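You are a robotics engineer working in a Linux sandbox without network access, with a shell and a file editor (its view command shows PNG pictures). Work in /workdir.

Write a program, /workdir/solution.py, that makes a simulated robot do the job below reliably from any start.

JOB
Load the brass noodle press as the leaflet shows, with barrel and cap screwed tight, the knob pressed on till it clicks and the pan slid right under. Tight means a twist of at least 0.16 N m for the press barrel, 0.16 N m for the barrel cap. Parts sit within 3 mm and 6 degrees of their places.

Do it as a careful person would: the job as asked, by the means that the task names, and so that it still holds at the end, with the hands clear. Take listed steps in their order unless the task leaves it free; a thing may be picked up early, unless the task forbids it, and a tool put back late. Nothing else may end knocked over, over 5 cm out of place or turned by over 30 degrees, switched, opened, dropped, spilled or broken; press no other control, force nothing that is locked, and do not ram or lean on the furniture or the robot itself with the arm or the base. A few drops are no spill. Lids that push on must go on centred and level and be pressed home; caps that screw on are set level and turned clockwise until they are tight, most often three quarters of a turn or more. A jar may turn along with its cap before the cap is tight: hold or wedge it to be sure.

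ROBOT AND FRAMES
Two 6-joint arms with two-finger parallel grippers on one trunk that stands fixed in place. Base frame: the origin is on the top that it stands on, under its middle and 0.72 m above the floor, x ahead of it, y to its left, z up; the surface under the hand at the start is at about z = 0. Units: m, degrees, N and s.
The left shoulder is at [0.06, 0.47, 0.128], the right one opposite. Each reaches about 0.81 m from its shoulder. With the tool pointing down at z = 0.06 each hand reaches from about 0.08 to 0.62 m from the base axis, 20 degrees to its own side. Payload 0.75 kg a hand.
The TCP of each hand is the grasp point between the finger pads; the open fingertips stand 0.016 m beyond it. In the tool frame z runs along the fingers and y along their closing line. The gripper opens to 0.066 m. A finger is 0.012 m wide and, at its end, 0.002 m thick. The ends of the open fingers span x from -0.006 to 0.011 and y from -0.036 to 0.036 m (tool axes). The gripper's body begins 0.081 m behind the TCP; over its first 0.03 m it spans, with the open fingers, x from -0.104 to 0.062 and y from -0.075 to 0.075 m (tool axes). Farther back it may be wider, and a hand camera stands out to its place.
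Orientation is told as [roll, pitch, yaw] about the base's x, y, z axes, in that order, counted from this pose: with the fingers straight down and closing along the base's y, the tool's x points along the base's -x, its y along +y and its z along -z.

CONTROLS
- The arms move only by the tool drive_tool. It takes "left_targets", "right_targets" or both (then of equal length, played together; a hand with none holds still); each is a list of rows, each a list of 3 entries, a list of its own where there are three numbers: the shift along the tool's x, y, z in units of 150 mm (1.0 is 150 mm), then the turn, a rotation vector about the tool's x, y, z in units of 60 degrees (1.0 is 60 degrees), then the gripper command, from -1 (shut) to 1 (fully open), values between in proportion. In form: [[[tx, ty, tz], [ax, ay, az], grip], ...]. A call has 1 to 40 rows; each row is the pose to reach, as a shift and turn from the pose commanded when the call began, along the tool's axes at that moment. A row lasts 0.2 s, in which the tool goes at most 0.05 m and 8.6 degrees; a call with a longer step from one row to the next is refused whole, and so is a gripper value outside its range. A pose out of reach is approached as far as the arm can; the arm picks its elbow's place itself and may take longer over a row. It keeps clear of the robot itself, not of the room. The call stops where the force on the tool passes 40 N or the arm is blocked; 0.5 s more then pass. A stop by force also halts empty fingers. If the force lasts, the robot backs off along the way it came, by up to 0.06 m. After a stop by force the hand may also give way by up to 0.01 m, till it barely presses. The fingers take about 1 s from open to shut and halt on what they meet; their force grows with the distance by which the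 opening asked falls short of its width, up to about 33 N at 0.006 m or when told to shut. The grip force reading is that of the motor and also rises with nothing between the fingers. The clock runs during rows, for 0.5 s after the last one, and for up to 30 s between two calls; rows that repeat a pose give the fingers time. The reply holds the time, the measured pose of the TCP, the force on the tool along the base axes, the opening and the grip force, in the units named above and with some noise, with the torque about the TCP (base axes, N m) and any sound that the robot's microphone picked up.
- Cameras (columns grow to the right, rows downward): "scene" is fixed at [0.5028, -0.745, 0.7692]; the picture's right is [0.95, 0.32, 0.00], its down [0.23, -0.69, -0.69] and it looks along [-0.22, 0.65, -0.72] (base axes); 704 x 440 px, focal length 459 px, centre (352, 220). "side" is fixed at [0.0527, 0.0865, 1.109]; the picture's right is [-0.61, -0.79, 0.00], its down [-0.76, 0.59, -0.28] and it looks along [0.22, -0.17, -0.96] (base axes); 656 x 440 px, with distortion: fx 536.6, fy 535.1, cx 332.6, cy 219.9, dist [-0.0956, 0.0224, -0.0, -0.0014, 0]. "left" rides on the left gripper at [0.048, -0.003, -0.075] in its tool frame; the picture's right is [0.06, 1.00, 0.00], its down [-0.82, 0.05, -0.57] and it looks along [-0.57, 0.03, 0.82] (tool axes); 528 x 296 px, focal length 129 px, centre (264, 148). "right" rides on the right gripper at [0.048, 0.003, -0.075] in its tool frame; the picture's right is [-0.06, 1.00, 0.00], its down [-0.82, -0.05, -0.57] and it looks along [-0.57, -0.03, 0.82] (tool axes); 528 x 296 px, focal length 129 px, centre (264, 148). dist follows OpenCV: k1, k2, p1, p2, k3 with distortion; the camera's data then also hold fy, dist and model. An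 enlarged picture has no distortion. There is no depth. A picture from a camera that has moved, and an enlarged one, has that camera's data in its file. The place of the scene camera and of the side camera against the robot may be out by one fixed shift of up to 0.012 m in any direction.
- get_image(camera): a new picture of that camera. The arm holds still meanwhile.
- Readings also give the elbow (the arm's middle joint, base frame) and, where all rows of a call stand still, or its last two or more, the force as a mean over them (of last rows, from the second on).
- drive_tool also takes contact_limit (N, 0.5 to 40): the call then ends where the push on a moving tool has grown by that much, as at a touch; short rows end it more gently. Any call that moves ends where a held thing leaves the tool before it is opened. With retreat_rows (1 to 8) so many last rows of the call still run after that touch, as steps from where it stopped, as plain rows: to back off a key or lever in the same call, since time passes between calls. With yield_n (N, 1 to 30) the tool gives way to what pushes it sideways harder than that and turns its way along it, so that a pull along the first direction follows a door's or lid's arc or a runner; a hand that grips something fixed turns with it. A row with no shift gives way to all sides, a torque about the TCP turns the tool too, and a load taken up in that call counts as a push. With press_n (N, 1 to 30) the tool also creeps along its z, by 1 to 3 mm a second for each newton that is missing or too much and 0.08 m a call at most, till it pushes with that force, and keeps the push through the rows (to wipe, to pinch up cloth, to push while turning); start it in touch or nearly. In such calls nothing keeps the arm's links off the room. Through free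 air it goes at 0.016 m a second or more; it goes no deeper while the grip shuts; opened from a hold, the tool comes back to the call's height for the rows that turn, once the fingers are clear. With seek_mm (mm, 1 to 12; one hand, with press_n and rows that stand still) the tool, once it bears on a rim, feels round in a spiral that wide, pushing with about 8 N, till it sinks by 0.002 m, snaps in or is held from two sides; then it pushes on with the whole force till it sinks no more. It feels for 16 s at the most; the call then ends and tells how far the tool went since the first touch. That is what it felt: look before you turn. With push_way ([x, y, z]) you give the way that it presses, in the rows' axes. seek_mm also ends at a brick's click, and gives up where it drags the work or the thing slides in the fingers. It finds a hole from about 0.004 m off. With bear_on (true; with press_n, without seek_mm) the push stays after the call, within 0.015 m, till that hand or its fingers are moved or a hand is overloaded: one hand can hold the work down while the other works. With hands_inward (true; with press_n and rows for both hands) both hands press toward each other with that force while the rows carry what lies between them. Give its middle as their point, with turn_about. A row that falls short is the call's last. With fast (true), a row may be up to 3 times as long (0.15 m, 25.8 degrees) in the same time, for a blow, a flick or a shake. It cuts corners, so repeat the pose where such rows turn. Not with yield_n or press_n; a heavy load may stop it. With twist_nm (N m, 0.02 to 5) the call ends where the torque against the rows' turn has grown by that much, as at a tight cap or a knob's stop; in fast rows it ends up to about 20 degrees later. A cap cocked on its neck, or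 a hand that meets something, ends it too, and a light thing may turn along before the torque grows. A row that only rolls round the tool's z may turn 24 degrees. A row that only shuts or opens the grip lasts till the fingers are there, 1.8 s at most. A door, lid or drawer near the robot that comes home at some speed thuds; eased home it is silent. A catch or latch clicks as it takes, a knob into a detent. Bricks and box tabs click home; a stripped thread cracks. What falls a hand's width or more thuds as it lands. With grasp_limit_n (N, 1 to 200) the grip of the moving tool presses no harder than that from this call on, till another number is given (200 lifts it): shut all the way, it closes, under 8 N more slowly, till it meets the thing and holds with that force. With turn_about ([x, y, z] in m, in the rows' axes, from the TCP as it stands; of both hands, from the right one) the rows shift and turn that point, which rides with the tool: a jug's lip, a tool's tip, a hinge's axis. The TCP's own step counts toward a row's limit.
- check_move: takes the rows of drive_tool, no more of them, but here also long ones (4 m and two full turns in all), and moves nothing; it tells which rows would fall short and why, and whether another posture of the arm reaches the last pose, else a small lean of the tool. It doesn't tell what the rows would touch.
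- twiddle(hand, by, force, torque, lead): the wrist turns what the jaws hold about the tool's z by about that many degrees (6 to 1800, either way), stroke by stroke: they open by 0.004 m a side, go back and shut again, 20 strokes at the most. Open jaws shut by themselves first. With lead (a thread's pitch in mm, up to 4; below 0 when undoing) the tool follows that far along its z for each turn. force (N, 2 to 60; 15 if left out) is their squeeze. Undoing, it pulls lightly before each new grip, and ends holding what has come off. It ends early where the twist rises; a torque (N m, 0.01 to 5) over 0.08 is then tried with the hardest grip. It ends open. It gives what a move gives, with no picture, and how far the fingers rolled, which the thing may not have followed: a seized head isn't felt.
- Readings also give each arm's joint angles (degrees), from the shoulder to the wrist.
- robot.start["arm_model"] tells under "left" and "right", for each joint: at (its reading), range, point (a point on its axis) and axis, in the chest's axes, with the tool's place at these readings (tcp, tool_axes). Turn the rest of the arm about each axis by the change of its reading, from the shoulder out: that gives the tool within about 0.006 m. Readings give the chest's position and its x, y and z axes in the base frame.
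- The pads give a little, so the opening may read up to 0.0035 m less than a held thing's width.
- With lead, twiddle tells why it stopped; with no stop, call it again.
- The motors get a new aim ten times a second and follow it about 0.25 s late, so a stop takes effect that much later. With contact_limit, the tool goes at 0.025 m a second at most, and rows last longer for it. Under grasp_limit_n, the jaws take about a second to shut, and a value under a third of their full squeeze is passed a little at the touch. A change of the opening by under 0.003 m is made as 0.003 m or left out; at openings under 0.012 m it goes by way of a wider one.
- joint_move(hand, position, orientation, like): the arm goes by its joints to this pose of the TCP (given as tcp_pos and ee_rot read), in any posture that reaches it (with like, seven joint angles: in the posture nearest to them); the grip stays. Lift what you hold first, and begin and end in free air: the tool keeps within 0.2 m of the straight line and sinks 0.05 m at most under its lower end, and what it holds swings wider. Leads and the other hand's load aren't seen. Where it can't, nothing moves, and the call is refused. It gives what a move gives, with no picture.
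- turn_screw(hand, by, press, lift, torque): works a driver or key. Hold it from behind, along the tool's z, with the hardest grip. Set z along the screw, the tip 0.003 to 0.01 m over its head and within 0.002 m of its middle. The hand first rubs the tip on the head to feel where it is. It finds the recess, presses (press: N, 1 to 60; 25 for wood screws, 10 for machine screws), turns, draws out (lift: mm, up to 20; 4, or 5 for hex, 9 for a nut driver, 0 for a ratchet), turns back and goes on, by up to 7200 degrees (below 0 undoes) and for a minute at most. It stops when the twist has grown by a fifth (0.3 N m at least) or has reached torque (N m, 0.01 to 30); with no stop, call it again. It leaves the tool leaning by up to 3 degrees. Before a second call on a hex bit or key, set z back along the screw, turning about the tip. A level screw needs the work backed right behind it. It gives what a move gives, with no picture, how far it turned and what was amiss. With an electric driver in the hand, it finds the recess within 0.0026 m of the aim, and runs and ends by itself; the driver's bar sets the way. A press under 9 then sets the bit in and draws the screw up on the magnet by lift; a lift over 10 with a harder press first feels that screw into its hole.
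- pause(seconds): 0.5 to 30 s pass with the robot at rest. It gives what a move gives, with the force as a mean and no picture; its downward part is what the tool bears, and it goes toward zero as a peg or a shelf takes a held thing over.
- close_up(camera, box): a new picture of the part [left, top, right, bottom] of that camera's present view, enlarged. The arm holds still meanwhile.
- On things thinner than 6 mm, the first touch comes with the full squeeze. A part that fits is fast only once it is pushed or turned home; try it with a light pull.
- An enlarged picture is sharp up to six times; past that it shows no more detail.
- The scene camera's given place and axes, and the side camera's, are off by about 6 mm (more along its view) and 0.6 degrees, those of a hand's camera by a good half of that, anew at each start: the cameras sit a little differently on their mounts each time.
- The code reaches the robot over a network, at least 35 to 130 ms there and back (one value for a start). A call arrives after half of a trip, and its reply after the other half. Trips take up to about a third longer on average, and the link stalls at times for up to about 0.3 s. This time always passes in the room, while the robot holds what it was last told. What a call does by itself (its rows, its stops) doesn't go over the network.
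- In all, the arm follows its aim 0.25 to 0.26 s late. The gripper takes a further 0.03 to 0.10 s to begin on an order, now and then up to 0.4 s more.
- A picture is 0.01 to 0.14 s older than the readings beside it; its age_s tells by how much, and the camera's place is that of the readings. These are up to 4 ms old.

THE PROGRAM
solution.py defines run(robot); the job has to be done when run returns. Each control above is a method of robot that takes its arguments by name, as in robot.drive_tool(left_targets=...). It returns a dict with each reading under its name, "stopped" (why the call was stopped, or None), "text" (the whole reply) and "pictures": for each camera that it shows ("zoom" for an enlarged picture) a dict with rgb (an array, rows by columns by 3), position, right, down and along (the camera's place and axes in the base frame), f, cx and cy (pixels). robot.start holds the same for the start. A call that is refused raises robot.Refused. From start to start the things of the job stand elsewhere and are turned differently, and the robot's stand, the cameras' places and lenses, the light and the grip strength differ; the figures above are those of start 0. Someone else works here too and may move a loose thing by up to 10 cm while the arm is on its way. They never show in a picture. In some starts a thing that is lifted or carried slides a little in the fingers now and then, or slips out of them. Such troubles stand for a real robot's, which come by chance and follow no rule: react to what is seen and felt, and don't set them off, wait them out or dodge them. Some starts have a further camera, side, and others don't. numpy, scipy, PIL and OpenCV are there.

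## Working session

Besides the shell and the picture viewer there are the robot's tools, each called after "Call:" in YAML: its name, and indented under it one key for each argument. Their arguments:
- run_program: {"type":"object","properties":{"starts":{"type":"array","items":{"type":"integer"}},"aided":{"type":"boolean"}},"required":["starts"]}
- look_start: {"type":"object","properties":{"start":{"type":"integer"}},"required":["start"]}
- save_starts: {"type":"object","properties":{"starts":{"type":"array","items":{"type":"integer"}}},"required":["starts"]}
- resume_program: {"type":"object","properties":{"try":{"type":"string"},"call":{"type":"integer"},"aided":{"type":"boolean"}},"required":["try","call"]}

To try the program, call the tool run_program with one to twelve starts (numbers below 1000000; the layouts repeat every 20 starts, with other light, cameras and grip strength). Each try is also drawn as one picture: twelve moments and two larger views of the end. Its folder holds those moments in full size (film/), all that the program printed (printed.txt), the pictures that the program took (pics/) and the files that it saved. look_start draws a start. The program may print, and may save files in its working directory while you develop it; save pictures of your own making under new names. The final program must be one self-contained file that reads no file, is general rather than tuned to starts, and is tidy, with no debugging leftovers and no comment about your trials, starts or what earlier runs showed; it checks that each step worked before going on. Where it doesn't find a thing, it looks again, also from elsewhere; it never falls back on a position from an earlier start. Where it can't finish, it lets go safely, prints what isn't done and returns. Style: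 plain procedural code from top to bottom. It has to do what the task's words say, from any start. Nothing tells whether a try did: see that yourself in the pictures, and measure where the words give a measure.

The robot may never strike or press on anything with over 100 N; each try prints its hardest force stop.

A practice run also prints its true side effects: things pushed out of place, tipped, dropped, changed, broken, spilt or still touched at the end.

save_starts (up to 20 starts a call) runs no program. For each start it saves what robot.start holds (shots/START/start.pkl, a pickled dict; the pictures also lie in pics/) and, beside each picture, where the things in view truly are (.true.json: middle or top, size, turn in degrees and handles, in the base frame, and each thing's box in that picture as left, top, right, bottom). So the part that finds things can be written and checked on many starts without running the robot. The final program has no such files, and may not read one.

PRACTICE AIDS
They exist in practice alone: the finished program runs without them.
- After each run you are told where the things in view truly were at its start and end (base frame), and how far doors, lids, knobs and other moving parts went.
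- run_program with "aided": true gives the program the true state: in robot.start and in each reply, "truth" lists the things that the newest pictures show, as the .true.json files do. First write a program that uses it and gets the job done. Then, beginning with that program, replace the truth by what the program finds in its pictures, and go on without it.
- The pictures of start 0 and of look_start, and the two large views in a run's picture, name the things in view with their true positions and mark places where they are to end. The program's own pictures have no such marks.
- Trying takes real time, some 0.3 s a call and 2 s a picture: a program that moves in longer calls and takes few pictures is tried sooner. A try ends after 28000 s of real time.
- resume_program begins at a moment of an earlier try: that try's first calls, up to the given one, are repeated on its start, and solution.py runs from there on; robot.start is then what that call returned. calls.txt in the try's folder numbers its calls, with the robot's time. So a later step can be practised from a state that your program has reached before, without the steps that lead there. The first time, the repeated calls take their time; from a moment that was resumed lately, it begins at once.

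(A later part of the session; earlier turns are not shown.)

```bash
cd /workdir; cat src/3_vision.py src/4_arm.py
```

```text
# ---------------------------------------------------------------- pictures

def told_pose(picture):
    """The camera's pose as the picture tells it: x right, y down, z along."""
    pose = shift(*picture["position"])
    left, _, right = np.linalg.svd(np.c_[picture["right"], picture["down"], picture["along"]])
    pose[:3, :3] = left @ right
    return pose


def view_of(picture, pose, cast_of_camera, covers=()):
    """A picture made ready for fitting. Covers are (body, pose) pairs in front of the scene."""
    rgb = cv2.GaussianBlur(picture["rgb"].astype(np.float32), (0, 0), 0.7) * cast_of_camera
    return dict(pose=pose, f=picture["f"], centre=np.array([picture["cx"], picture["cy"]]),
                size=np.array(rgb.shape[1::-1]), rgb=rgb, covers=list(covers), maps={})


def pixels(view, points):
    """Pixels of points given in the camera's frame."""
    return view["centre"] + view["f"] * points[..., :2] / np.maximum(points[..., 2:], 1e-3)


def project(view, points):
    return pixels(view, apply(inv(view["pose"]), points))


def rays(view, spots):
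    return np.concatenate([(spots - view["centre"]) / view["f"], np.ones(spots.shape[:-1] + (1,))], -1)


def at_height(view, spot, height):
    """Where the ray through a pixel comes down to the given height."""
    eye, way = view["pose"][:3, 3], view["pose"][:3, :3] @ rays(view, np.asarray(spot, float))
    return eye + way * (height - eye[Z]) / min(way[Z], -1e-3)


def sample(image, spots):
    spots = (spots - 0.5).astype(np.float32)
    return cv2.remap(image, spots[..., 0], spots[..., 1], cv2.INTER_LINEAR, borderMode=cv2.BORDER_REPLICATE)


def colour_cast(picture):
    """Gains that give the table top its usual beige in this camera."""
    view = view_of(picture, told_pose(picture), np.float32(1))
    grid = np.stack(np.meshgrid(np.linspace(0.05, 0.4, 36), np.linspace(-0.4, 0.4, 81), [0.0]), -1)
    spots = project(view, grid.reshape(-1, 3))
    colours = sample(view["rgb"], spots[np.all((spots > 0) & (spots < view["size"]), 1)][None])[0]
    colours = colours[colours[:, 1] >= np.percentile(colours[:, 1], 60)]
    ratios = np.median(colours / colours[:, 1:2], 0)
    return np.clip(np.array([1.055, 1, 0.825]) / ratios, 0.85, 1.18).astype(np.float32)


def paint_map(view, paint):
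    """For each pixel, from 0 to 1, how much it looks like the given paint."""
    if not view["maps"]:
        logs = np.log(view["rgb"] + 20)
        red, yellow, light = logs[..., 0] - logs[..., 1], logs[..., 1] - logs[..., 2], logs[..., 1]
        table = (ramp(abs(red - 0.05), 0.12, 0.06) * ramp(abs(yellow - 0.2), 0.25, 0.12)
                 * ramp(light, 4.2, 4.7)).astype(np.float32) + 1e-4

        def around(image):
            small = [cv2.GaussianBlur(cv2.resize(layer, None, fx=0.125, fy=0.125, interpolation=cv2.INTER_AREA),
                                      (0, 0), 5) for layer in (image * table, table)]
            return cv2.resize(small[0] / small[1], tuple(map(int, view["size"])))

        warmth = cv2.GaussianBlur(red + yellow, (0, 0), 0.8)
        paler, lighter = around(warmth) - warmth, light - around(light)
        maps = {
            WOOD: ramp(red, 0.15, 0.26) * ramp(red, 0.85, 0.72) * ramp(yellow - 2.8 * red, 0.15, -0.1),
            BRASS: ramp(yellow + 0.5 * np.clip(lighter, -0.5, 0.2), 0.3, 0.6) * ramp(red, 0.09, 0.17)
            * ramp(yellow - 2.4 * red, -0.1, 0.2),
            GREEN: ramp(red, -0.12, -0.28) * ramp(yellow, 0.2, 0.4),
            RED: ramp(red - 0.3 * yellow, 0.4, 0.65),
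            WHITE: ramp(paler + 0.15 * np.clip(lighter, -0.3, 0.2), 0.02, 0.08) * ramp(lighter, -0.6, -0.25),
            STEEL: np.maximum(ramp(paler, 0.02, 0.08), ramp(lighter, -0.15, -0.6)),
            BLACK: ramp(lighter, -0.55, -0.95) * ramp(abs(red - 0.04), 0.22, 0.14),
        }
        view["maps"] = {key: value.astype(np.float32) for key, value in maps.items()}
    return view["maps"][paint]


# ---------------------------------------------------------------- outlines

def cast(body, ways):
    """Depth and face (or -1) that rays from the origin meet first."""
    height = np.sum(body["normals"] * body["faces"][:, 0], 1)
    front = np.flatnonzero(height < 0)
    walls = np.cross(body["faces"][front], np.roll(body["faces"][front], -1, 1)).astype(np.float32)
    inside = np.ones((len(ways), len(front)), bool)
    for k in range(4):
        inside &= ways.astype(np.float32) @ walls[:, k].T <= 1e-12
    ray, face = np.nonzero(inside)
    face = front[face]
    depths = height[face] / np.minimum(np.sum(ways[ray] * body["normals"][face], 1), -1e-9)
    order = np.argsort(-depths)
    depth, met = np.full(len(ways), np.inf), np.full(len(ways), -1)
    depth[ray[order]], met[ray[order]] = depths[order], face[order]
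    return depth, met


def outline(view, body, pose, others=()):
    """Points along the body's visible edges, with their outward normals in the picture."""
    into = inv(view["pose"])
    seen = moved(body, into @ pose)
    facing = np.sum(seen["normals"] * seen["faces"][:, 0], 1) < 0
    first, second = facing[seen["sides"]].T
    use = ((first != second) | (first & second & seen["sharp"])) & (seen["edges"][..., Z].min(1) > 0.012)
    edges, faces = seen["edges"][use], np.where(first, *seen["sides"].T)[use]
    ends = pixels(view, edges)
    lengths = np.minimum(norm(ends[:, 1] - ends[:, 0]), 900)
    step = np.clip(lengths.sum() / 400, 2, 6)
    along = np.arange(step / 2, lengths.sum() - 1e-6, step)
    k = np.searchsorted(np.cumsum(lengths), along)
    points = edges[k, 1] - (edges[k, 1] - edges[k, 0]) * ((np.cumsum(lengths)[k] - along) / lengths[k])[:, None]
    spots = pixels(view, points)
    normals = unit(ends[k, 1] - ends[k, 0]) @ np.array([[0, 1], [-1, 0]])
    inward = pixels(view, points + 1e-4 * unit(seen["faces"][faces[k]].mean(1) - points)) - spots
    normals *= np.where(np.sum(inward * normals, 1) > 0, -1, 1)[:, None]
    within = np.all((spots > 3) & (spots < view["size"] - 3), 1)
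    points, spots, normals = points[within], spots[within], normals[within]
    scene = join(seen, *[moved(other, into @ place) for other, place in [*others, *view["covers"]]])
    depth, met = cast(scene, rays(view, np.concatenate([spots + side * normals for side in (0.05, -1.5, 2.5)])))
    depth, met = depth.reshape(3, -1), met.reshape(3, -1)
    paint = np.where(met < 0, -1, scene["paint"][met])
    clear = ((depth[0] > points[:, Z] - 0.0007) & (depth[2] > points[:, Z] - 0.004)
             & (met[1] >= 0) & (met[1] < len(facing)))
    return dict(points=apply(inv(into @ pose), points[clear]), spots=spots[clear], normals=normals[clear],
                inner=paint[1][clear], border=(paint[1] != paint[2])[clear], share=clear.sum() / max(len(k), 1))


def find_edges(view, line, reach):
    """For each outline point, the offset (pixels) and strength of the likeliest edge near it."""
    step = 0.5 if reach < 12 else 1.0
    side = int(3 / step)
    offsets = step * np.arange(-int(reach / step) - side - 1, int(reach / step) + side + 2)
    spots = line["spots"][:, None] + line["normals"][:, None] * offsets[:, None]
    across = line["normals"][:, None] @ np.array([[0, 1], [-1, 0]])
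    colour = sum(sample(view["rgb"], spots + k * across) for k in (-1.3, 0, 1.3)) / 3
    slope = norm(np.gradient(colour, step, axis=1)) / np.sqrt(colour.mean(2) + 20)
    likeness = np.zeros(slope.shape)
    for paint in np.unique(line["inner"]):
        likeness[line["inner"] == paint] = sample(paint_map(view, paint), spots[line["inner"] == paint])
    total = np.cumsum(likeness, 1)
    i = np.arange(side + 1, len(offsets) - side - 1)
    drop = (total[:, i - 1] - total[:, i - 1 - side] - total[:, i + side] + total[:, i]) / side
    faint = np.isin(line["inner"], (WHITE, STEEL))[:, None]
    worth = np.where(line["border"][:, None], np.clip(1.5 * drop, 0.3 * faint, 1), 0.4 if reach < 5 else 0)
    strength = worth * np.minimum(np.sqrt(slope[:, i]), 2) * ramp(slope[:, i], 0.1, 0.4)
    strength *= (slope[:, i] >= slope[:, i - 1]) & (slope[:, i] > slope[:, i + 1])
    best = np.argmax(strength * np.exp(-0.5 * (offsets[i] / reach) ** 2), 1)
    row, k = np.arange(len(best)), i[best]
    before, peak, after = slope[row, k - 1], slope[row, k], slope[row, k + 1]
    between = np.clip(0.5 * (before - after) / np.minimum(before - 2 * peak + after, -1e-6), -1, 1)
    return offsets[k] + step * between, np.minimum(strength[row, best], 1)


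def fit(views, body, pose, spread, reach, others=(), pivot=None):
    """Moves a body from the given pose until its outline lies on the pictures' edges.

    Spread is how far the pose may be off (three shifts and three turns about the
    pivot, along the base axes) and reach how far from its edges the outline may
    begin. The result's score is the share of the outline that found an edge.
    """
    middle = apply(pose, body["faces"].mean((0, 1)))
    frame = shift(*(middle if pivot is None else pivot))
    prior, change = np.diag(np.asarray(spread, float) ** -2), np.zeros(6)
    scales = [view["f"] / norm(middle - view["pose"][:3, 3]) for view in views]
    stages = int(max(np.log(reach * max(scales) / 2.5), 0) / np.log(1.5)) + 3
    place, known, agree = pose, prior, np.zeros(0)
    for stage in range(stages):
        marks = []
        for view, scale in zip(views, scales):
            line = outline(view, body, place, others)
            if len(line["spots"]) >= 8:
                width = float(np.clip(reach * scale / 1.5 ** max(stage - 1, 0), 2.5, 60))
                marks.append((view, line, width, *find_edges(view, line, width)))
        if not marks:
            return dict(pose=pose, score=0.0, share=0.0, count=0, known=prior)
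        for _ in range(3):
            known, pull, agree = prior.copy(), -prior @ change, []
            for view, line, width, offset, strength in marks:
                points = apply(place, line["points"])
                near = apply(inv(view["pose"]), points)
                miss = offset + np.sum((line["spots"] - pixels(view, near)) * line["normals"], 1)
                way = np.c_[line["normals"], -np.sum(line["normals"] * near[:, :2], 1) / near[:, Z]]
                way = way * view["f"] / near[:, 2:] @ view["pose"][:3, :3].T
                slopes = np.c_[way, np.cross(points - frame[:3, 3] - change[:3], way)]
                weight = strength / (1 + (miss / (0.3 * width)) ** 2) / (0.6 * width) ** 2
                known += slopes.T @ (slopes * weight[:, None])
                pull += slopes.T @ (weight * miss)
                agree.append((ramp(abs(miss), 2.0, 0.8) * ramp(strength, 0.05, 0.3))[line["border"]])
            change += np.linalg.solve(known, pull)
            place = frame @ from_vector(change) @ inv(frame) @ pose
    agree = np.concatenate(agree)
    return dict(pose=place, score=agree.sum() / (len(agree) + 5), count=len(agree), known=known,
                share=max(line["share"] for _, line, *_ in marks))


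def silhouette(view, body, pose, paint=None):
    """A mask of the pixels that the body, or its faces of one paint, would cover."""
    mask = np.zeros(view["size"][::-1], np.uint8)
    faces = apply(inv(view["pose"]) @ pose, body["faces"].reshape(-1, 3)).reshape(-1, 4, 3)
    use = (faces[..., Z].min(1) > 0.005) & (paint is None or body["paint"] == paint)
    for corners in np.clip(pixels(view, faces[use]) - 0.5, -4000, 4000):
        cv2.fillConvexPoly(mask, np.round(corners * 8).astype(np.int32), 1, shift=3)
    return mask


def open_part(view, others):
    """A mask of the pixels that neither the covers nor the other bodies take up."""
    taken = np.zeros(view["size"][::-1], np.uint8)
    for body, pose in [*view["covers"], *others]:
        taken |= silhouette(view, body, pose)
    return 1 - cv2.dilate(taken, np.ones((3, 3), np.uint8))


def paint_match(view, body, pose, reach, usable):
    """Compares the body's silhouette with the picture's paints, for each shift within reach.

    Returns the matches (1 at best), the pixel to which each takes the body's
    middle, and the share of the silhouette that is in plain view.
    """
    centre, size = apply(pose, body["faces"].mean((0, 1))), norm(np.ptp(body["faces"], axis=(0, 1)))
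    depth = max(apply(inv(view["pose"]), centre)[Z], 0.02)
    spot, zoom = project(view, centre), min(44 * depth / (size * view["f"]), 2)
    margin = int(np.clip(reach * view["f"] * zoom / depth, 1, 50))
    patch = dict(view, f=view["f"] * zoom, centre=(view["centre"] - spot) * zoom + 50, size=np.array([100, 100]))
    grid = np.stack(np.meshgrid(*[np.arange(-margin, 100 + margin) - 49.5] * 2), -1) / zoom + spot
    seen = sample(usable, grid) * np.all((grid > 0) & (grid < view["size"]), -1)
    if not seen.any():
        return np.zeros((1, 1)), spot[None, None], 0.0
    paints = np.unique(body["paint"])
    shapes = [silhouette(patch, body, pose, paint) for paint in paints]
    maps = [sample(paint_map(view, paint), grid) for paint in paints]
    whole = np.max(shapes, 0)
    halo = cv2.dilate(whole, np.ones((7, 7), np.uint8)) - whole
    pairs = [*zip(maps, shapes), (1 - np.max(maps, 0), halo)]
    matches = sum(cv2.matchTemplate(np.float32(seen * (2 * image - 1)), np.float32(shape), cv2.TM_CCORR)
                  for image, shape in pairs) / (sum(shape.sum() for _, shape in pairs) + 1)
    share = np.sum(seen[margin:-margin, margin:-margin] * whole) / (whole.sum() + 1)
    return matches, grid[50:-49, 50:-49] - 0.5 / zoom, share


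def slide(view, body, pose, reach, usable):
    """Shifts a body over the table to its best match with the picture's paints."""
    for step in (reach, reach / 3):
        matches, spots, _ = paint_match(view, body, pose, step, usable)
        best, centre = np.unravel_index(np.argmax(matches), matches.shape), apply(pose, body["faces"].mean((0, 1)))
        if matches[best] > 0:
            pose = shift(*(at_height(view, spots[best], centre[Z]) - centre)) @ pose
    return pose, float(matches[best])


def patches(view, paint, usable, height):
    """Place and width of each patch of a paint, were it at the given height."""
    mask = cv2.morphologyEx(np.uint8(paint_map(view, paint) * usable > 0.5), cv2.MORPH_OPEN, np.ones((3, 3), np.uint8))
    _, _, stats, centres = cv2.connectedComponentsWithStats(mask)
    found = []
    for area, centre in zip(stats[1:, cv2.CC_STAT_AREA], centres[1:] + 0.5):
        place = at_height(view, centre, height)
        if -0.06 < place[X] < 0.75 and abs(place[Y]) < 0.65:
            depth = apply(inv(view["pose"]), place)[Z]
            found.append((place, np.sqrt(area / norm(rays(view, centre))) * depth / view["f"]))
    return found


# ---------------------------------------------------------------- arms

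SIDE = {"left": 1, "right": -1}
UPPER_ARM, FOREARM, HAND_LENGTH, ELBOW_KINK = 0.30594, 0.3, 0.1998, np.arctan2(0.06, 0.3)
LOWEST = np.array([-150, -90, 17, -150, 14, -170]) * DEG
HIGHEST = np.array([150, 62, 160, 150, 122, 170]) * DEG
FRICTION = np.array([0.16, 0.8, 0.5, 0.12, 0.24, 0.13]) * DEG
OPEN = 0.066


class Setback(Exception):
    """A step did not go as planned."""


def links(arm, joints):
    """The frames of forearm (at the elbow) and tool."""
    swing, shoulder, elbow, twist, bend, roll = np.moveaxis(joints, -1, 0)
    forearm = (shift(*arm["shoulder"]) @ turn(Z, swing) @ turn(Y, shoulder + ELBOW_KINK)
               @ shift(0, 0, UPPER_ARM) @ turn(Y, elbow - ELBOW_KINK))
    return forearm, (forearm @ shift(0, 0, FOREARM) @ turn(Z, twist) @ turn(Y, bend)
                     @ turn(Z, roll) @ shift(0, 0, HAND_LENGTH))


def tool_at(arm, joints):
    return links(arm, joints)[1]


def joints_for(arm, tool):
    """The joint angles that give a tool pose; beyond reach, those of the stretched arm."""
    wrist = tool[..., :3, 3] - tool[..., :3, Z] * HAND_LENGTH - arm["shoulder"]
    swing = np.arctan2(wrist[..., Y], wrist[..., X])
    elbow = np.arccos(np.clip((norm(wrist) ** 2 - UPPER_ARM ** 2 - FOREARM ** 2) / (2 * UPPER_ARM * FOREARM), -1, 1))
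    shoulder = (np.arctan2(norm(wrist[..., :2]), wrist[..., Z])
                - np.arctan2(FOREARM * np.sin(elbow), UPPER_ARM + FOREARM * np.cos(elbow)))
    rest = turn(Y, -shoulder - elbow) @ turn(Z, -swing) @ tool
    return np.stack([swing, shoulder - ELBOW_KINK, elbow + ELBOW_KINK, np.arctan2(rest[..., 1, 2], rest[..., 0, 2]),
                     lean_of(rest), np.arctan2(rest[..., 2, 1], -rest[..., 2, 0])], -1)


def slack(arm, joints):
    """How far the joints stay from the ends of their useful ranges; below 0 is out of reach."""
    read = joints - arm["offsets"]
    margin = np.minimum(read - LOWEST, HIGHEST - read)
    margin[..., 2] = np.minimum(margin[..., 2], joints[..., 2] - LOWEST[2])
    return margin.min(-1)


def read_pose(reply, hand):
    angles = Rotation.from_euler("xyz", reply[hand + "_ee_rot"], degrees=True)
    return from_vector(np.r_[reply[hand + "_tcp_pos"], angles.as_rotvec()]) @ DOWN


def new_arm(robot, hand):
    start = robot.start
    shoulder = np.add(start["arm_model"][hand]["point"][1], start["chest position"])
    picture = start["pictures"][hand]
    arm = dict(robot=robot, hand=hand, shoulder=shoulder, offsets=np.zeros(6), mount=np.eye(4),
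               camera=inv(read_pose(start, hand)) @ told_pose(picture), cast=colour_cast(picture),
               sightings=[], tips=None, way=np.zeros(6), drift=np.zeros(6), asked=OPEN, held=None, command=None)
    take_readings(arm, start)
    return arm


def take_readings(arm, reply):
    arm["read"] = joints_for(arm, read_pose(reply, arm["hand"]))
    arm["opening"] = reply[arm["hand"] + "_grip_width"]


def true_joints(arm):
    return arm["read"] + arm["offsets"]


def true_tool(arm):
    return tool_at(arm, true_joints(arm))


def lead(arm, joints, way):
    """How far the command must lie beyond the joints, against gravity and friction."""
    forearm = -0.46 * DEG * np.sin(joints[1] + joints[2])
    sag = np.array([0, forearm - 1.25 * DEG * np.sin(joints[1] + ELBOW_KINK), forearm, 0, 0, 0])
    return sag + arm["drift"] + FRICTION * way


def guess_command(arm):
    """After a call that set the command by itself, takes it to be what holds the arm here."""
    arm["way"] = np.zeros(6)
    arm["command"] = arm["read"] + lead(arm, arm["read"], arm["way"])


def reset_command(arm):
    """In free air, gives the arm a known command at the place where it is."""
    arm["drift"] = np.zeros(6)
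    guess_command(arm)
    pose = tool_at(arm, arm["command"])
    angles = Rotation.from_matrix((pose @ DOWN)[:3, :3]).as_euler("xyz", degrees=True)
    take_readings(arm, arm["robot"].joint_move(hand=arm["hand"], position=pose[:3, 3].tolist(),
                                               orientation=angles.tolist()))


def drive(arm, commands, **options):
    """Plays commanded joint angles, one row each, and returns the last reply."""
    for first in range(0, len(commands), 40):
        rows, part = [], commands[first:first + 40]
        for pose in inv(tool_at(arm, arm["command"])) @ tool_at(arm, np.array(part)):
            vector = to_vector(pose)
            rows.append([(vector[:3] / 0.15).tolist(), (vector[3:] / (60 * DEG)).tolist(),
                         float(2 * arm["asked"] / OPEN - 1)])
        reply = arm["robot"].drive_tool(**{arm["hand"] + "_targets": rows}, **options)
        take_readings(arm, reply)
        arm["command"] = part[-1]
        if reply["stopped"]:
            guess_command(arm)
            break
    return reply


def steps_between(arm, first, last, stride):
    """Joint angles from first (left out) to last, with the tool moving by stride at most."""
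    count = 1
    while True:
        path = first + np.linspace(0, 1, count + 1)[:, None] * (last - first)
        poses = tool_at(arm, path)
        moves = np.array([to_vector(step) for step in inv(poses[:-1]) @ poses[1:]])
        excess = max(norm(moves[:, :3]).max() / stride, norm(moves[:, 3:]).max() / (7.5 * DEG))
        if excess <= 1:
            return list(path[1:])
        count = max(count + 1, int(count * excess))


def follow(arm, path, stride=0.04, free=True, **options):
    """Moves through true joint angles. In free air it also learns how the joints trail."""
    commands, before, begin = [arm["command"]], arm["read"], arm["read"]
    for joints in np.array(path) - arm["offsets"]:
        moving = abs(joints - before) > 0.02 * DEG
        arm["way"] = np.where(moving, np.sign(joints - before), 0.5 * arm["way"])
        command = joints + lead(arm, joints, arm["way"])
        taut = before + lead(arm, before, arm["way"])
        if norm(joints - before) > 3 * DEG and norm(taut - commands[-1]) > 0.7 * DEG:
            commands += steps_between(arm, commands[-1], taut, 0.04)
        commands += steps_between(arm, commands[-1], command, stride if len(commands) > 1 else max(stride, 0.025))
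        before = joints
    reply = drive(arm, commands[1:], **options)
    if reply["stopped"] and free:
        raise Setback(f"the {arm['hand']} arm was stopped: {reply['stopped']}")
    if free:
        short = np.where(moving, joints - arm["read"], 0)
        arm["drift"] = np.clip(arm["drift"] + 0.4 * short, -0.8 * DEG, 0.8 * DEG)
    return reply


def straight(arm, goal, begin=None):
    """True joint angles along the straight line from the tool's pose to the goal."""
    begin = true_tool(arm) if begin is None else begin
    vector = to_vector(inv(begin) @ goal)
    count = int(max(norm(vector[:3]) / 0.015, norm(vector[3:]) / (5 * DEG))) + 1
    return joints_for(arm, np.array([begin @ from_vector(vector * (k + 1) / count) for k in range(count)]))


def go_straight(arm, goal, stride=0.025, **options):
    return follow(arm, straight(arm, goal), stride, **options)


def nudge(arm, goal, point, free=True):
    """A short move that brings a point of the tool to where the goal has it.

    The wrist sticks and jumps, so it is left alone while the tool's turn is nearly right.
    """
    joints, wanted = true_joints(arm), joints_for(arm, goal)
    loose = abs(wanted - joints) > np.array([0, 0, 0, 0.5, 0.6, 0.8]) * DEG
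    wanted = np.where(loose, wanted, joints)
    for _ in range(3):
        spots = apply(tool_at(arm, wanted + 1e-4 * np.r_[np.zeros((1, 6)), np.eye(6)[:3]]), [point])[:, 0]
        wanted[:3] += np.linalg.lstsq((spots[1:] - spots[0]).T / 1e-4, apply(goal, point) - spots[0], rcond=0.01)[0]
    return follow(arm, [wanted], 0.02, free)


def settle(arm, goal, point, across, upward, tries=8):
    """Nudges until the point is within the given distances of its goal, across and upward."""
    for _ in range(tries):
        miss = apply(goal, point) - apply(true_tool(arm), point)
        if norm(miss[:2]) < across and abs(miss[Z]) < upward:
            return
        nudge(arm, raised(goal, -miss[Z]) if abs(miss[Z]) < 0.7 * upward else goal, point)


def set_grip(arm, opening, force=200):
    """Opens or shuts the fingers with the arm at rest."""
    arm["asked"] = float(np.clip(opening, 0, OPEN))
    return drive(arm, [arm["command"]] * 2, grasp_limit_n=force)
```

```bash
cd /workdir; cat src/5_room.py src/6_look.py
```

```text
# ---------------------------------------------------------------- keeping clear

def rod(radius, low, high):
    return (-radius, radius, -radius, radius, low, high, radius)


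# Hulls are boxes (x from, to, y from, to, z from, to) with upright edges rounded by a radius.
HULLS = {
    "stand": [(-42, 42, -70, 70, 74, 90, 0), (-85, 62, -78, 78, 0, 14, 0), (-40, 40, 46, 64, 0, 90, 0),
              (-40, 40, -64, -46, 0, 90, 0), (-15, 15, -105, 105, 0, 9, 0), rod(23.5, 90, 97)],
    "die cup": [rod(19, 0, 17)],
    "dough": [rod(15, 0, 45)],
    "barrel": [rod(28, 0, 14.4), rod(23, 0, 80)],
    "piston": [rod(19, 0, 11), rod(5, 0, 88)],
    "cap": [rod(28, 0, 16.4)],
    "knob": [rod(14, 0, 15), rod(21, 15, 31)],
    "pan": [(-50, 50, -43, 43, 0, 40, 9), (-99, -50, -6, 6, 18, 38, 0)],
    "leaflet": [(0, 120, -210, 210, 0, 306, 0)],
    "saucer": [rod(43, 0, 6)],
    "colander": [rod(85, 0, 45), rod(105, 0, 80), rod(122, 80, 125), rod(150, 115, 127)],
    "pole": [rod(22, 0, 900)],
    "pole foot": [rod(47, 0, 45), rod(33, 0, 85)],
    "arm base": [rod(105, 0, 25), rod(70, 0, 170)],
}
POLE = shift(0, 0, 0.04) @ turn(Y, -15 * DEG)
PAD = np.array([0.0027, 0, 0.009])


def hand_balls(opening):
    """Balls (x, y, z, radius) that fill the gripper, in the tool frame."""
    balls = [(x, y, -90, 19) for x in (-12, 12) for y in range(-57, 58, 19)]
    balls += [(47, y, z, 17) for y in (-9, 9) for z in (-82, -103)]
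    balls += [(x, y, z, 24) for x in (-45, -70, -96) for y in (-14, 14) for z in (-112, -138)]
    balls += [(0, 0, z, 42) for z in (-130, -165, -200)]
    for z in np.linspace(14.3, -70, 13):
        low, high, thick = (np.interp(z, FINGER[:, 0], column) for column in FINGER.T[1:])
        balls += [(x, side * (opening / MM / 2 + y), z, 1) for x in np.linspace(low + 1, high - 1, 3)
                  for y in (1, thick - 1) for side in (1, -1)]
    return np.array(balls) * MM


def load_balls(name, pose):
    """Balls of no size over the skin of a held thing."""
    edges = SHAPES[name]["edges"]
    points = np.concatenate([edges[:, 0], edges.mean(1)])
    points = apply(pose, points[np.unique(np.round(points / 0.012), axis=0, return_index=True)[1]])
    return np.c_[points, np.zeros(len(points))]


def distance_to(points, name, pose):
    """The distance of points from a thing's hull, below 0 inside it."""
    local, nearest = apply(inv(pose), points) / MM, np.inf
    for *spans, radius in HULLS[name]:
        low, high = np.reshape(spans, (3, 2)).T
        beyond = abs(local - (low + high) / 2) - (high - low) / 2 + [radius, radius, 0]
        across = norm(np.maximum(beyond[..., :2], 0)) + np.minimum(beyond[..., :2].max(-1), 0) - radius
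        both = np.stack([across, beyond[..., Z]], -1)
        nearest = np.minimum(nearest, norm(np.maximum(both, 0)) + np.minimum(both.max(-1), 0))
    return nearest * MM


def obstacles(world, skip=()):
    fixed = [("pole", POLE), ("pole foot", np.eye(4))]
    fixed += [("arm base", shift(*arm["shoulder"][:2], 0)) for arm in world["arms"].values()]
    return fixed + [(name, pose) for name, pose in world["things"].items() if name not in skip]


def clearance(world, arm, joints, balls, skip=()):
    """For each set of true joint angles, the least gap between arm and room."""
    forearm, tool = links(arm, np.atleast_2d(joints))
    points = np.concatenate([apply(tool, balls[:, :3]), apply(forearm, np.outer([0.1, 0.17, 0.24], [0, 0, 1]))], 1)
    radii = np.r_[balls[:, 3], [0.04] * 3]
    gaps = points[..., Z] + 0.006 * (radii < 0.002)
    for name, pose in obstacles(world, skip):
        near = norm(points - pose[:3, 3]).min(1) < norm(np.abs(HULLS[name]).max(0)[:6].reshape(3, 2).max(1)) * MM + 0.1
        gaps[near] = np.minimum(gaps[near], distance_to(points[near], name, pose))
    return np.minimum((gaps - radii).min(1), 0.05)


def arm_balls(arm):
    balls = hand_balls(arm["opening"])
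    return balls if arm["held"] is None else np.concatenate([balls, load_balls(*arm["held"])])


def travel(world, arm, goal):
    """Moves the tool to a pose through free air, by the shortest of a set of arched routes."""
    first, last = true_joints(arm), joints_for(arm, goal)
    if slack(arm, last) < -2 * DEG:
        raise Setback(f"the {arm['hand']} arm cannot reach the place")
    balls = arm_balls(arm)
    ends = clearance(world, arm, np.array([first, last]), balls)

    def arched(share, rise, back):
        joints = first + share * (last - first)
        outward = np.array([np.cos(joints[0]), np.sin(joints[0])])
        return joints_for(arm, shift(*-back * outward, rise) @ tool_at(arm, joints))

    arches = [(rise, back) for rise in (0.04, 0.09, 0.15, 0.22) for back in (0, 0.07, 0.15)]
    routes = [[]] + [[arched(share, *arch)] for share in (0.05, 0.5, 0.95) for arch in arches]
    routes += [[arched(0.02, *one), arched(0.98, *other)] for one in arches for other in arches]
    routes = [np.array([first, *route, last]) for route in routes]
    routes = [route for route in routes if np.all(slack(arm, route[1:-1]) > 0)]
    for route in sorted(routes, key=lambda route: norm(np.diff(route[:, :5], axis=0)).sum()):
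        path = np.array([step for pair in zip(route, route[1:]) for step in steps_between(arm, *pair, 0.02)])
        spots = tool_at(arm, path)[:, :3, 3]
        needed = np.minimum(*[gap - 0.002 + 0.1 * norm(spots - tool_at(arm, end)[:3, 3])
                              for gap, end in zip(ends, (first, last))])
        if np.all(clearance(world, arm, path, balls) > np.minimum(needed, 0.025)):
            return follow(arm, route[1:], 0.045 if arm["held"] is None else 0.035)
    raise Setback(f"the {arm['hand']} arm has no free way")


def park(world, arm):
    goal = hand_pose(0.24, 0.48 * SIDE[arm["hand"]], 0.3)
    if norm(true_tool(arm)[:3, 3] - goal[:3, 3]) > 0.05:
        travel(world, arm, goal)


# ---------------------------------------------------------------- looking

RING = np.array([0, 0, 0.097])


def corners(name, pose, margin=0.0):
    """The corners of a box round a thing."""
    points = SHAPES[name]["faces"].reshape(-1, 3)
    spans = zip(points.min(0) - margin, points.max(0) + margin)
    return apply(pose, np.stack(np.meshgrid(*spans), -1).reshape(-1, 3))


def bodies(world, skip=()):
    return [(SHAPES[name], pose) for name, pose in world["things"].items() if name in SHAPES and name not in skip]


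def post(radius, low, high):
    return lathe([(0, low), (radius, low), (radius, high), (0, high)], ROBOT, 10)


def robot_covers(world, looking=None):
    """Rough bodies of the robot, but for the arm whose camera is looking."""
    covers = [(post(48, 0, 45), np.eye(4)), (post(24, 0, 620), POLE),
              (block((-150, -90), (-70, 70), (660, 750), ROBOT), np.eye(4))]
    for arm in world["arms"].values():
        joints = true_joints(arm)
        forearm, tool = links(arm, joints)
        upper_arm = shift(*arm["shoulder"]) @ turn(Z, joints[0]) @ turn(Y, joints[1])
        covers += [(post(*size), shift(*arm["shoulder"][:2], 0)) for size in [(112, 0, 22), (72, 0, 160)]]
        if arm is not looking:
            covers += [(post(42, 0, 320), upper_arm), (post(52, -70, 110), forearm), (post(32, 110, 320), forearm),
                       (post(58, -210, -65), tool), (block((-115, 0), (-30, 30), (-155, -90), ROBOT), tool),
                       (fingers(arm["opening"]), tool)]
    return covers


def enlarge(robot, camera, pose, points):
    """A new picture of the part of the camera's view that holds the points, or of all of it."""
    lens = view_of(robot.start["pictures"][camera], pose, np.float32(1))
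    low, high = np.zeros(2), lens["size"]
    if points is not None:
        spots = np.clip(project(lens, points), low, high)
        size = lens["size"] * np.clip(np.max((np.ptp(spots, axis=0) + 8) / lens["size"]), 1 / 6, 1)
        low = np.clip((spots.min(0) + spots.max(0) - size) / 2, 0, lens["size"] - size)
        high = low + size
    return robot.close_up(camera=camera, box=[float(value) for value in (*low, *high)])["pictures"]["zoom"]


def look(world, arm, points=None):
    """A view from the hand's camera, enlarged round the points."""
    camera = arm["camera"] @ arm["mount"]
    picture = enlarge(arm["robot"], arm["hand"], true_tool(arm) @ camera, points)
    read = joints_for(arm, told_pose(picture) @ inv(arm["camera"]))
    tool = tool_at(arm, read + arm["offsets"])
    covers = robot_covers(world, arm) + [(fingers(arm["opening"]), tool)]
    if arm["held"] is not None:
        covers.append((SHAPES[arm["held"][0]], tool @ arm["held"][1]))
    return dict(view_of(picture, tool @ camera, arm["cast"], covers), read=read, tool=tool)


def look_fixed(world, camera, points=None):
    """A view from a fixed camera, enlarged round the points."""
    pose, cast_of_camera = world["cameras"][camera]
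    return view_of(enlarge(world["robot"], camera, pose, points), pose, cast_of_camera, robot_covers(world))


def viewpoint(world, arm, target, distance, heading=0.0, tilt=20 * DEG):
    """A free tool pose from which the camera has the target clear of the fingers.

    Heading (counted from the arm's own direction) and tilt are kept as nearly as can be.
    """
    bearing = np.arctan2(*(target - arm["shoulder"])[[Y, X]])
    headings, tilts = np.mgrid[-120:121:15, 0:71:7].reshape(2, -1) * DEG
    sight = arm["camera"][:3, 3] + distance * np.array([-np.sin(10 * DEG), 0, np.cos(10 * DEG)])
    poses = shift(*target) @ hand_pose(0, 0, 0, bearing + headings, tilts) @ shift(*-sight)
    joints = joints_for(arm, poses)
    good = (slack(arm, joints) > 3 * DEG) & (clearance(world, arm, joints, arm_balls(arm)) > 0.03)
    if not good.any():
        raise Setback(f"the {arm['hand']} arm has no place to look from")
    return poses[good][np.argmin(np.hypot(headings - heading, 2 * (tilts - tilt))[good])]


def calibrate(world):
    """Finds the stand's place, the joints' offsets and the cameras' mounts that best explain all sightings."""
    arms, stand = list(world["arms"].values()), world["things"]["stand"]
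    scales = np.r_[[1.2 * DEG] * 3, [3 * DEG] * 3, [3 * MM] * 3, [0.35 * DEG] * 3]

    def placed(values):
        return shift(*values[:2], 0) @ stand @ turn(Z, values[2])

    def misses(values):
        rows = [values[:3] / [0.03, 0.03, 0.2]]
        for arm, own in zip(arms, values[3:].reshape(-1, 12)):
            camera = arm["camera"] @ from_vector(own[6:])
            rows.append(own / scales)
            if arm["tips"] is not None:
                rows.append((apply(inv(camera), PAD) - arm["tips"]) / (0.5 * MM))
            if arm["sightings"]:
                read, seen, weight = map(np.array, zip(*arm["sightings"]))
                errors = inv(placed(values) @ shift(*RING)) @ tool_at(arm, read + own[:6]) @ camera @ seen
                errors = np.c_[errors[:, :3, 3], Rotation.from_matrix(errors[:, :3, :3]).as_rotvec()]
                errors = np.einsum("nij,nj->ni", weight, errors)
                rows.append((errors / (1 + norm(errors)[:, None] ** 2 / 25) ** 0.25).ravel())
        return np.concatenate(rows)

    begin = np.concatenate([np.zeros(3)] + [np.r_[arm["offsets"], to_vector(arm["mount"])] for arm in arms])
    values = least_squares(misses, begin, x_scale=0.01, max_nfev=12).x
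    for arm, own in zip(arms, values[3:].reshape(-1, 12)):
        arm["offsets"], arm["mount"] = own[:6], from_vector(own[6:])
    world["things"] = {name: placed(values) @ inv(stand) @ pose for name, pose in world["things"].items()}


def fit_stand(world, view, rough=False):
    """Fits the stand to a view, whose camera may be centimetres off if rough."""
    stand, others = world["things"]["stand"], bodies(world, ["stand"])
    if rough:
        stand = slide(view, SHAPES["stand"], stand, 0.08, open_part(view, others))[0]
    spread = np.array([0.01, 0.01, 0.01, 0.03, 0.03, 0.03]) * (3 if rough else 0.5)
    return fit([view], SHAPES["stand"], stand, spread, 0.02 if rough else 0.004, others, apply(stand, RING))


def sight_stand(world, arm, rough=False):
    """Looks at the stand and learns from it where the hand is. Tells whether it saw the stand."""
    view = look(world, arm, corners("stand", world["things"]["stand"], 0.04 if rough else 0.003))
    found = fit_stand(world, view, rough)
    if found["score"] < 0.5 or found["count"] < 60:
        return False
    doubt = np.linalg.inv(found["known"]) + np.diag([0.25 * MM] * 3 + [0.1 * DEG] * 3) ** 2
    weight = np.linalg.cholesky(np.linalg.inv(doubt)).T
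    arm["sightings"].append((view["read"], inv(view["pose"]) @ found["pose"] @ shift(*RING), weight))
    calibrate(world)
    return True


def sight_fingers(world, arm):
    """Measures where the camera has the open fingers' pads."""
    tips = fingers(arm["opening"], FINGER[-2:], BLACK)
    view = look(world, arm, apply(true_tool(arm), [(0.012, y, -0.005) for y in (-0.046, 0.046)]))
    view["covers"] = [(fingers(arm["opening"], FINGER[:-1], BLACK), view["tool"])]
    found = fit([view], tips, view["tool"], [0.004] * 3 + [0.003] * 3, 0.004, pivot=apply(view["tool"], PAD))
    if found["score"] > 0.35:
        arm["tips"] = apply(inv(view["pose"]) @ found["pose"], PAD)


def find_stand(view):
    """The best fit of the stand to a view's patches of wood."""
    usable, best = open_part(view, []), dict(score=0.0)
    for place, width in patches(view, WOOD, usable, 0.06):
        for heading in (0, 20 * DEG, -20 * DEG) if width > 0.05 else ():
            pose, match = slide(view, SHAPES["stand"], shift(*place[:2], 0) @ turn(Z, heading), 0.1, usable)
            found = fit([view], SHAPES["stand"], pose, [0.03, 0.03, 0.02, 0.03, 0.03, 0.2], 0.02)
            if match > 0.3 and found["score"] > best["score"]:
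                best = found
    return best


def register_camera(world, camera):
    """Corrects a fixed camera's pose by where it sees the stand."""
    stand, (pose, cast_of_camera) = world["things"]["stand"], world["cameras"][camera]
    found = fit([look_fixed(world, camera, corners("stand", stand, 0.02))], SHAPES["stand"], stand,
                [0.015] * 3 + [0.01] * 3, 0.02, bodies(world, ["stand"]))
    if found["score"] > 0.45:
        world["cameras"][camera] = stand @ inv(found["pose"]) @ pose, cast_of_camera


def get_bearings(world):
    """Finds the stand, and by it the true places of both hands and of all cameras."""
    arms = list(world["arms"].values())
    for arm in arms:
        reset_command(arm)
        park(world, arm)
    found = max((find_stand(look_fixed(world, camera)) for camera in world["cameras"]), key=lambda f: f["score"])
    for arm, x in [(arm, x) for x in (0.3, 0.18, 0.42) for arm in arms]:
        if found["score"] < 0.55:
            travel(world, arm, viewpoint(world, arm, np.array([x, 0, 0.05]), 0.4))
            found = find_stand(look(world, arm))
            park(world, arm)
    if found["score"] < 0.55:
        raise Setback("the stand is nowhere to be seen")
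    world["things"]["stand"] = shift(*found["pose"][:2, 3], 0) @ turn(Z, heading_of(found["pose"]))
    for arm in arms:
        sight_fingers(world, arm)
        for distance, heading, tilt in [(0.36, 0, 25), (0.3, 60, 14), (0.25, 0, 0), (0.27, -50, 28), (0.22, 0, 42),
                                        (0.32, 30, 35), (0.32, -30, 7), (0.3, 0, 21)]:
            if len(arm["sightings"]) < 5:
                target = apply(world["things"]["stand"], [0, 0, 0.06])
                travel(world, arm, viewpoint(world, arm, target, distance, heading * DEG, tilt * DEG))
                sight_stand(world, arm, rough=len(arm["sightings"]) < 3)
        if len(arm["sightings"]) < 3:
            raise Setback(f"the {arm['hand']} camera does not make out the stand")
        park(world, arm)
    for camera in world["cameras"]:
        register_camera(world, camera)


def new_world(robot):
    cameras = {name: (told_pose(picture), colour_cast(picture))
               for name, picture in robot.start["pictures"].items() if name not in SIDE}
    return dict(robot=robot, arms={hand: new_arm(robot, hand) for hand in SIDE}, cameras=cameras, things={})
```

```bash
cd /workdir; cat src/7_find.py dev/hooks.py dev/load.py dev/exp1.py dev/data.py dev/t7.py dev/mont.py
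```

```text
# ---------------------------------------------------------------- finding things

ON_TABLE = np.array([0.01, 0.01, 0.0005, 0.003, 0.003, 0.3])
# Things of no telling colour are found by their level edges, at these heights.
RIMS = {"pan": (0.039,), "colander": (0.125,), "leaflet": (0.0, 0.264)}
CELL, FIRST_CELL, CELLS = 0.0025, np.array([-0.2, -0.75]), (460, 600)


def edge_field(views, masks, height):
    """The views' edges laid on a level plane, as a map of cosine and sine of twice their direction."""
    cells = np.stack(np.meshgrid(*map(np.arange, CELLS)), -1) * CELL + FIRST_CELL
    total, count = 0, 1.0
    for view, mask in zip(views, masks):
        near = apply(inv(view["pose"]), np.dstack([cells, np.full(cells.shape[:2], height)]))
        spots = pixels(view, near)
        seen = np.uint8(np.all((spots > 0) & (spots < view["size"]), -1) & (near[..., Z] > 0.03)) * sample(mask, spots)
        seen = cv2.erode(seen, np.ones((3, 3), np.uint8))
        light = sample(cv2.GaussianBlur(np.log(view["rgb"][..., 2] + 20), (0, 0), 1), spots)
        dy, dx = np.gradient(light)
        total = total + np.dstack([dx * dx - dy * dy, 2 * dx * dy]) * (seen / (dx * dx + dy * dy + 0.06 ** 2))[..., None]
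        count = count + seen
    return cv2.GaussianBlur(np.float32(total / count[..., None]), (0, 0), 1.2)


def rim_guesses(views, masks, name):
    """The poses at which most of a thing's level edges lie on the views' edges."""
    body, lean = SHAPES[name], LEANS[name][0]
    fields, found = [edge_field(views, masks, height) for height in RIMS[name]], []
    for heading in {"pan": range(0, 360, 6), "leaflet": range(-24, 25, 2)}.get(name, [0]):
        edges = apply(at_rest(name, (0, 0), lean, heading * DEG), body["edges"][body["sharp"]])
        half, votes = int(abs(edges[..., :2]).max() / CELL) + 2, 0
        for field, height in zip(fields, RIMS[name]):
            stencil = np.zeros((2 * half + 1, 2 * half + 1, 2), np.float32)
            for ends in edges[np.all(abs(edges[..., Z] - height) < 0.002, 1)][..., :2]:
                twice = 2 * np.arctan2(*(ends[1] - ends[0])[::-1])
                if norm(ends[1] - ends[0]) > 0.004:
                    cv2.line(stencil, *np.round(ends / CELL + half).astype(int).tolist(), (-np.cos(twice), -np.sin(twice)))
            votes = votes + sum(cv2.filter2D(field[..., k], -1, stencil[..., k], borderType=cv2.BORDER_CONSTANT)
                                for k in range(2)) / np.sum(stencil ** 2) / len(fields)
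        for _ in range(2):
            _, vote, _, cell = cv2.minMaxLoc(votes)
            found.append((at_rest(name, np.array(cell) * CELL + FIRST_CELL, lean, heading * DEG), vote))
            cv2.circle(votes, cell, 16, 0, -1)
    return found


def paint_guesses(views, masks, name, leans):
    """Poses at which a thing would match patches of its paint, from the views that show each patch best."""
    body, groups, found = SHAPES[name], [], []
    size = norm(np.ptp(body["faces"], axis=(0, 1)))
    height = 0.005 if name == "piston" else apply(at_rest(name, (0, 0), leans[0]), middle_of(name))[Z]
    seen = [(norm(place - view["pose"][:3, 3]) / view["f"], k, place) for k, view in enumerate(views)
            for place, width in patches(view, body["paint"][0], masks[k], height) if 0.18 < width / size < 0.9]
    for _, k, place in sorted(seen, key=lambda entry: entry[0]):
        near = [group for group in groups if norm(group[0][1] - place) < 0.3 * size]
        if near:
            near[0].append((k, place))
        else:
            groups.append([(k, place)])
    for k, place in [entry for group in groups for entry in group[:2]]:
        for lean in leans:
            slid = [slide(views[k], body, at_rest(name, place, lean, heading * DEG), 0.3 * size, masks[k])
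                    for heading in range(0, 360, 30 if lean % 180 else 360)]
            found += sorted(slid, key=lambda entry: -entry[1])[:3]
    return found


def alike(name, one, other):
    """Tells whether two poses of a thing are nearly the same."""
    points = np.array([(0, 0, 0), 2 * middle_of(name)] + [(-0.1, 0, 0)] * (name == "pan"))
    return norm(apply(one, points) - apply(other, points)).max() < 0.2 * norm(np.ptp(SHAPES[name]["faces"], axis=(0, 1)))


def search(world, views, name, leans=None):
    """The fit of a thing on the table that the views bear out best, with its merit (1 at best)."""
    body, others = SHAPES[name], bodies(world, [name, "saucer"])
    masks = [open_part(view, bodies(world, [name]) if name == "piston" else others) for view in views]
    guesses = rim_guesses(views, masks, name) if name in RIMS else paint_guesses(views, masks, name, leans or LEANS[name])
    best, tried = dict(merit=0.0), []
    for pose, match in sorted(guesses, key=lambda guess: -guess[1]):
        if len(tried) == 6 or match < 0.05 or any(alike(name, pose, other) for other in tried):
            continue
        tried.append(pose)
        showing = [k for k, view in enumerate(views) if paint_match(view, body, pose, 0, masks[k])[2] > 0.25]
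        if showing:
            found = fit([views[k] for k in showing], body, pose, ON_TABLE, 0.03 if name == "leaflet" else 0.008, others)
            if name not in RIMS:
                matches = [paint_match(views[k], body, found["pose"], 0.003, masks[k]) for k in showing]
                match = sum(table.max() for table, _, _ in matches) / (sum(share for _, _, share in matches) + 0.2)
            found["match"] = match
            found["merit"] = 0.5 * (match + found["score"])
            best = max(best, found, key=lambda entry: entry["merit"])
    return best


# ================= development hooks (not part of the final program)
import os as _os, pickle as _pickle, sys as _sys, time as _time, copy as _copy
_sys.path.insert(0, '/workdir/dev')
from load import overlay as _overlay
np.set_printoptions(precision=2, suppress=True, linewidth=200)
_state = dict(calls=0, clock=0.0, n=0, truth={}, views=[])

class _Robot:
    def __init__(self, robot): self._r = robot; self.start = robot.start; self.Refused = robot.Refused; _note(robot.start)
    def __getattr__(self, name):
        f = getattr(self._r, name)
        def g(**k):
            _state['calls'] += 1
            r = f(**k); _note(r)
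            if r.get('stopped') or 'heard' in r['text'].lower() or 'sound' in r['text'].lower() or name in ('twiddle',) or 'press_n' in k:
                say('  <%s> %s' % (name, _short(r)))
            return r
        return g
def _short(r):
    return ' | '.join(l for l in r['text'].split('\n') if not l.startswith(('left_', 'right_', 'chest', 'clock', 'truth')))[:600] + ' stopped=%s' % r.get('stopped')
def _note(r):
    _state['clock'] = r.get('clock', _state['clock'])
    for t in r.get('truth') or []: _state['truth'][t['name']] = t
def say(*a):
    with open('log.txt', 'a') as f: print('[%d %.0fs]' % (_state['calls'], _state['clock']), *a, file=f)
def snap(view, items, tag, others=()):
    _state['n'] += 1
    im = _overlay(globals(), view, items, 2 if view['size'][0] < 600 else 1.5, others)
    cv2.imwrite('ov_%03d_%s.jpg' % (_state['n'], tag.replace(' ', '_')), im, [cv2.IMWRITE_JPEG_QUALITY, 88])
def slim(view):
    return dict(view, rgb=view['rgb'].astype(np.float16), maps={})
def checkpoint(world, tag):
    w = dict(world, robot=None, arms={h: dict(a, robot=None) for h, a in world['arms'].items()})
    start = {k: v for k, v in world['robot'].start.items()}
    _pickle.dump((w, _state['calls'], start), open('ck_%s.pkl' % tag.replace(' ', '_'), 'wb')); say('checkpoint', tag)
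def restore(robot, path):
    w, _state['calls'], robot.start = _pickle.load(open(path, 'rb'))
    w['robot'] = robot
    for a in w['arms'].values(): a['robot'] = robot
    return w
import glob,os
def load(ns,upto='9'):
    for f in sorted(glob.glob('/workdir/src/*.py')):
        if os.path.basename(f)[0]<=upto: exec(compile(open(f).read(),f,'exec'),ns)
def overlay(ns,view,items,z=2,others=()):
    import cv2,numpy as np
    im=cv2.resize(np.clip(view['rgb'][...,::-1],0,255),None,fx=z,fy=z,interpolation=cv2.INTER_CUBIC)
    im=(255*(np.clip(im,0,255)/255.)**.75).astype(np.uint8)
    for body,T in items:
        o=ns['outline'](view,body,T,others)
        for u,b in zip(o['spots'],o['border']):
            cv2.circle(im,tuple(((u*z-.5)*16).astype(int).tolist()),15,(255,0,60) if b else (255,255,0),-1,cv2.LINE_AA,4)
    return im
_fs=fit_stand
def fit_stand(world,view,rough=False):
    f=_fs(world,view,rough); S=world['things']['stand']
    say('stand fit %.2f n%d'%(f['score'],f['count']),'miss',(apply(f['pose'],RING)-apply(S,RING))*1000,to_vector(f['pose']@inv(S))[3:]/DEG)
    if f['score']<.7: snap(view,[(SHAPES['stand'],f['pose'])],'stand')
    return f
def run(robot):
    robot=_Robot(robot); world=new_world(robot); views=[]
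    get_bearings(world)
    say(world['things']['stand'][:3,3]*1000,heading_of(world['things']['stand'])/DEG)
    for a in world['arms'].values(): say(a['offsets']/DEG,to_vector(a['mount'])[:3]*1000,to_vector(a['mount'])[3:]/DEG,None if a['tips'] is None else (apply(inv(a['camera']@a['mount']),PAD)-a['tips'])*1000)
    checkpoint(world,'bearings')
    for c in world['cameras']:
        views.append((c,slim(look_fixed(world,c))))
        for y in (-.25,.25): views.append((c,slim(look_fixed(world,c,np.array([[x,y+d,0] for x in(0,.6) for d in (-.27,.27)])))))
    for h,a in world['arms'].items():
        s=SIDE[h]
        for x,y,z,t in((.3,.38,.3,0),(.3,.3,.3,24)):
            travel(world,a,hand_pose(x,s*y,z,-s*90*DEG,t*DEG))
            for k in (-1,1): views.append((h,slim(look(a,apply(true_tool(a),[[0.048+.3*u,.3*v,.225] for u in(.2,-.55) for v in (-.2*k,1.1*k)])))))
        sight_stand(world,a)
        park(world,a)
    _pickle.dump((views,world['things'],_state['truth']),open('views.pkl','wb'))
import sys,pickle,glob,time,json
sys.path.insert(0,'/workdir/dev')
from load import *; from mont import mont
load(globals())
np.set_printoptions(precision=2,suppress=True,linewidth=200)
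NAMES={'die cup':'die cup','dough':'pandan dough','barrel':'press barrel','piston':'piston','cap':'barrel cap','knob':'push knob','pan':'catch pan','leaflet':'leaflet','colander':'colander','saucer':'flat dough saucer'}
def survey_data(s):
    d=glob.glob(f'/workdir/runs/01[012]_start{s}')[0]
    views,things,truth=pickle.load(open(d+'/views.pkl','rb'))
    for f in glob.glob(f'/workdir/shots/{s%20}/pics/*.true.json'):
        for t in json.load(open(f))['things']: truth.setdefault(t['name'],t)
    return [dict(v,rgb=v['rgb'].astype(np.float32),tag=c) for c,v in views],things,truth
STARTS=[20,21,2]+list(range(23,40))
def true_pose(name,t):
    c=np.array(t['centre']); yaw=t['yaw']*DEG; H={'die cup':.017,'dough':.045,'barrel':.08,'piston':.088,'cap':.0164,'knob':.031,'saucer':.006,'colander':.125}
    if name=='pan': return shift(c[0],c[1],c[2]-.02)@turn(Z,yaw+np.pi/2)@shift(.024,0,0)
    if name=='leaflet': return shift(c[0],c[1],0)@turn(Z,yaw+np.pi/2)@shift(-.0965,0,0)@turn(Y,30*DEG)
    return shift(*c)@turn(Z,yaw)@turn(Y,t['tilt']*DEG)@shift(0,0,-H[name]/2)
_sd=survey_data
def survey_data(s):
    V,things,truth=_sd(s)
    d=glob.glob(f'/workdir/runs/01[012]_start{s}')[0]
    w=pickle.load(open(d+'/ck_bearings.pkl','rb'))[0]; w['things']=things
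    for v in V: v['covers']=v['covers']+(robot_covers(w) if v['tag'] not in SIDE else robot_covers(w,w['arms'][v['tag']]))
    return V,w,{n:true_pose(n,truth[t]) for n,t in NAMES.items() if t in truth}
from data import *
ims=[];lab=[]
which=sys.argv[1]; starts=list(map(int,sys.argv[2:])) or STARTS
for s in starts:
    V,w,truth=survey_data(s); out=[]; t0=time.time()
    if which=='noside': V=[v for v in V if v['tag']!='side']
    if which=='hands': V=[v for v in V if v['tag'] in SIDE]
    for name in ('leaflet','colander','barrel','cap','die cup','knob','dough','saucer','pan','piston'):
        f=search(w,V,name,LEANS[name][:2 if name=='dough' else 1])
        if f['merit']==0: out.append(name[:4]+' NONE'); continue
        T=f['pose']; e=a=0
        if name in truth:
            e=norm(apply(T,middle_of(name))-apply(truth[name],middle_of(name)))*1000
            a=np.arccos(np.clip(T[:3,2]@truth[name][:3,2] if name not in('pan','leaflet') else T[:3,1]@truth[name][:3,1],-1,1))/DEG
        bad=e>14 or a>8
        out.append('%s %.2f/%.2f'%(name[:4],f['match'],f['score'])+(' BAD %.0f %.0f'%(e,a) if bad else ''))
        if f['merit']>.3: w['things'][name]=T
        if bad:
            v=max(V,key=lambda v:len(outline(v,SHAPES[name],T)['spots'])); ims.append(overlay(globals(),v,[(SHAPES[name],T)])); lab.append(f'{s} {name}')
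    print(s,' '.join(out),'%.0fs'%(time.time()-t0),flush=True)
if ims: mont(ims[:12],3,'dev/a.png',640,lab[:12])
import sys,cv2,numpy as np,glob,os
def mont(ims,cols,out,w=None,labels=None):
    w=w or ims[0].shape[1]
    ims=[cv2.resize(i,(w,int(round(i.shape[0]*w/i.shape[1]))),interpolation=cv2.INTER_AREA if i.shape[1]>w else cv2.INTER_CUBIC) for i in ims]
    h=max(i.shape[0] for i in ims)
    ims=[np.pad(i,((0,h-i.shape[0]),(0,0),(0,0))) for i in ims]
    if labels:
        for i,l in zip(ims,labels):
            cv2.putText(i,l,(3,13),0,0.45,(0,0,0),3);cv2.putText(i,l,(3,13),0,0.45,(0,255,255),1)
    while len(ims)%cols: ims.append(ims[0]*0)
    cv2.imwrite(out,np.vstack([np.hstack(ims[i:i+cols]) for i in range(0,len(ims),cols)]))
if __name__=='__main__':
    cols,w=int(sys.argv[1]),int(sys.argv[2]); fs=sys.argv[3:]
    mont([cv2.imread(f) for f in fs],cols,'/workdir/dev/a.png',w,[os.path.basename(f)[:-4] for f in fs])
```

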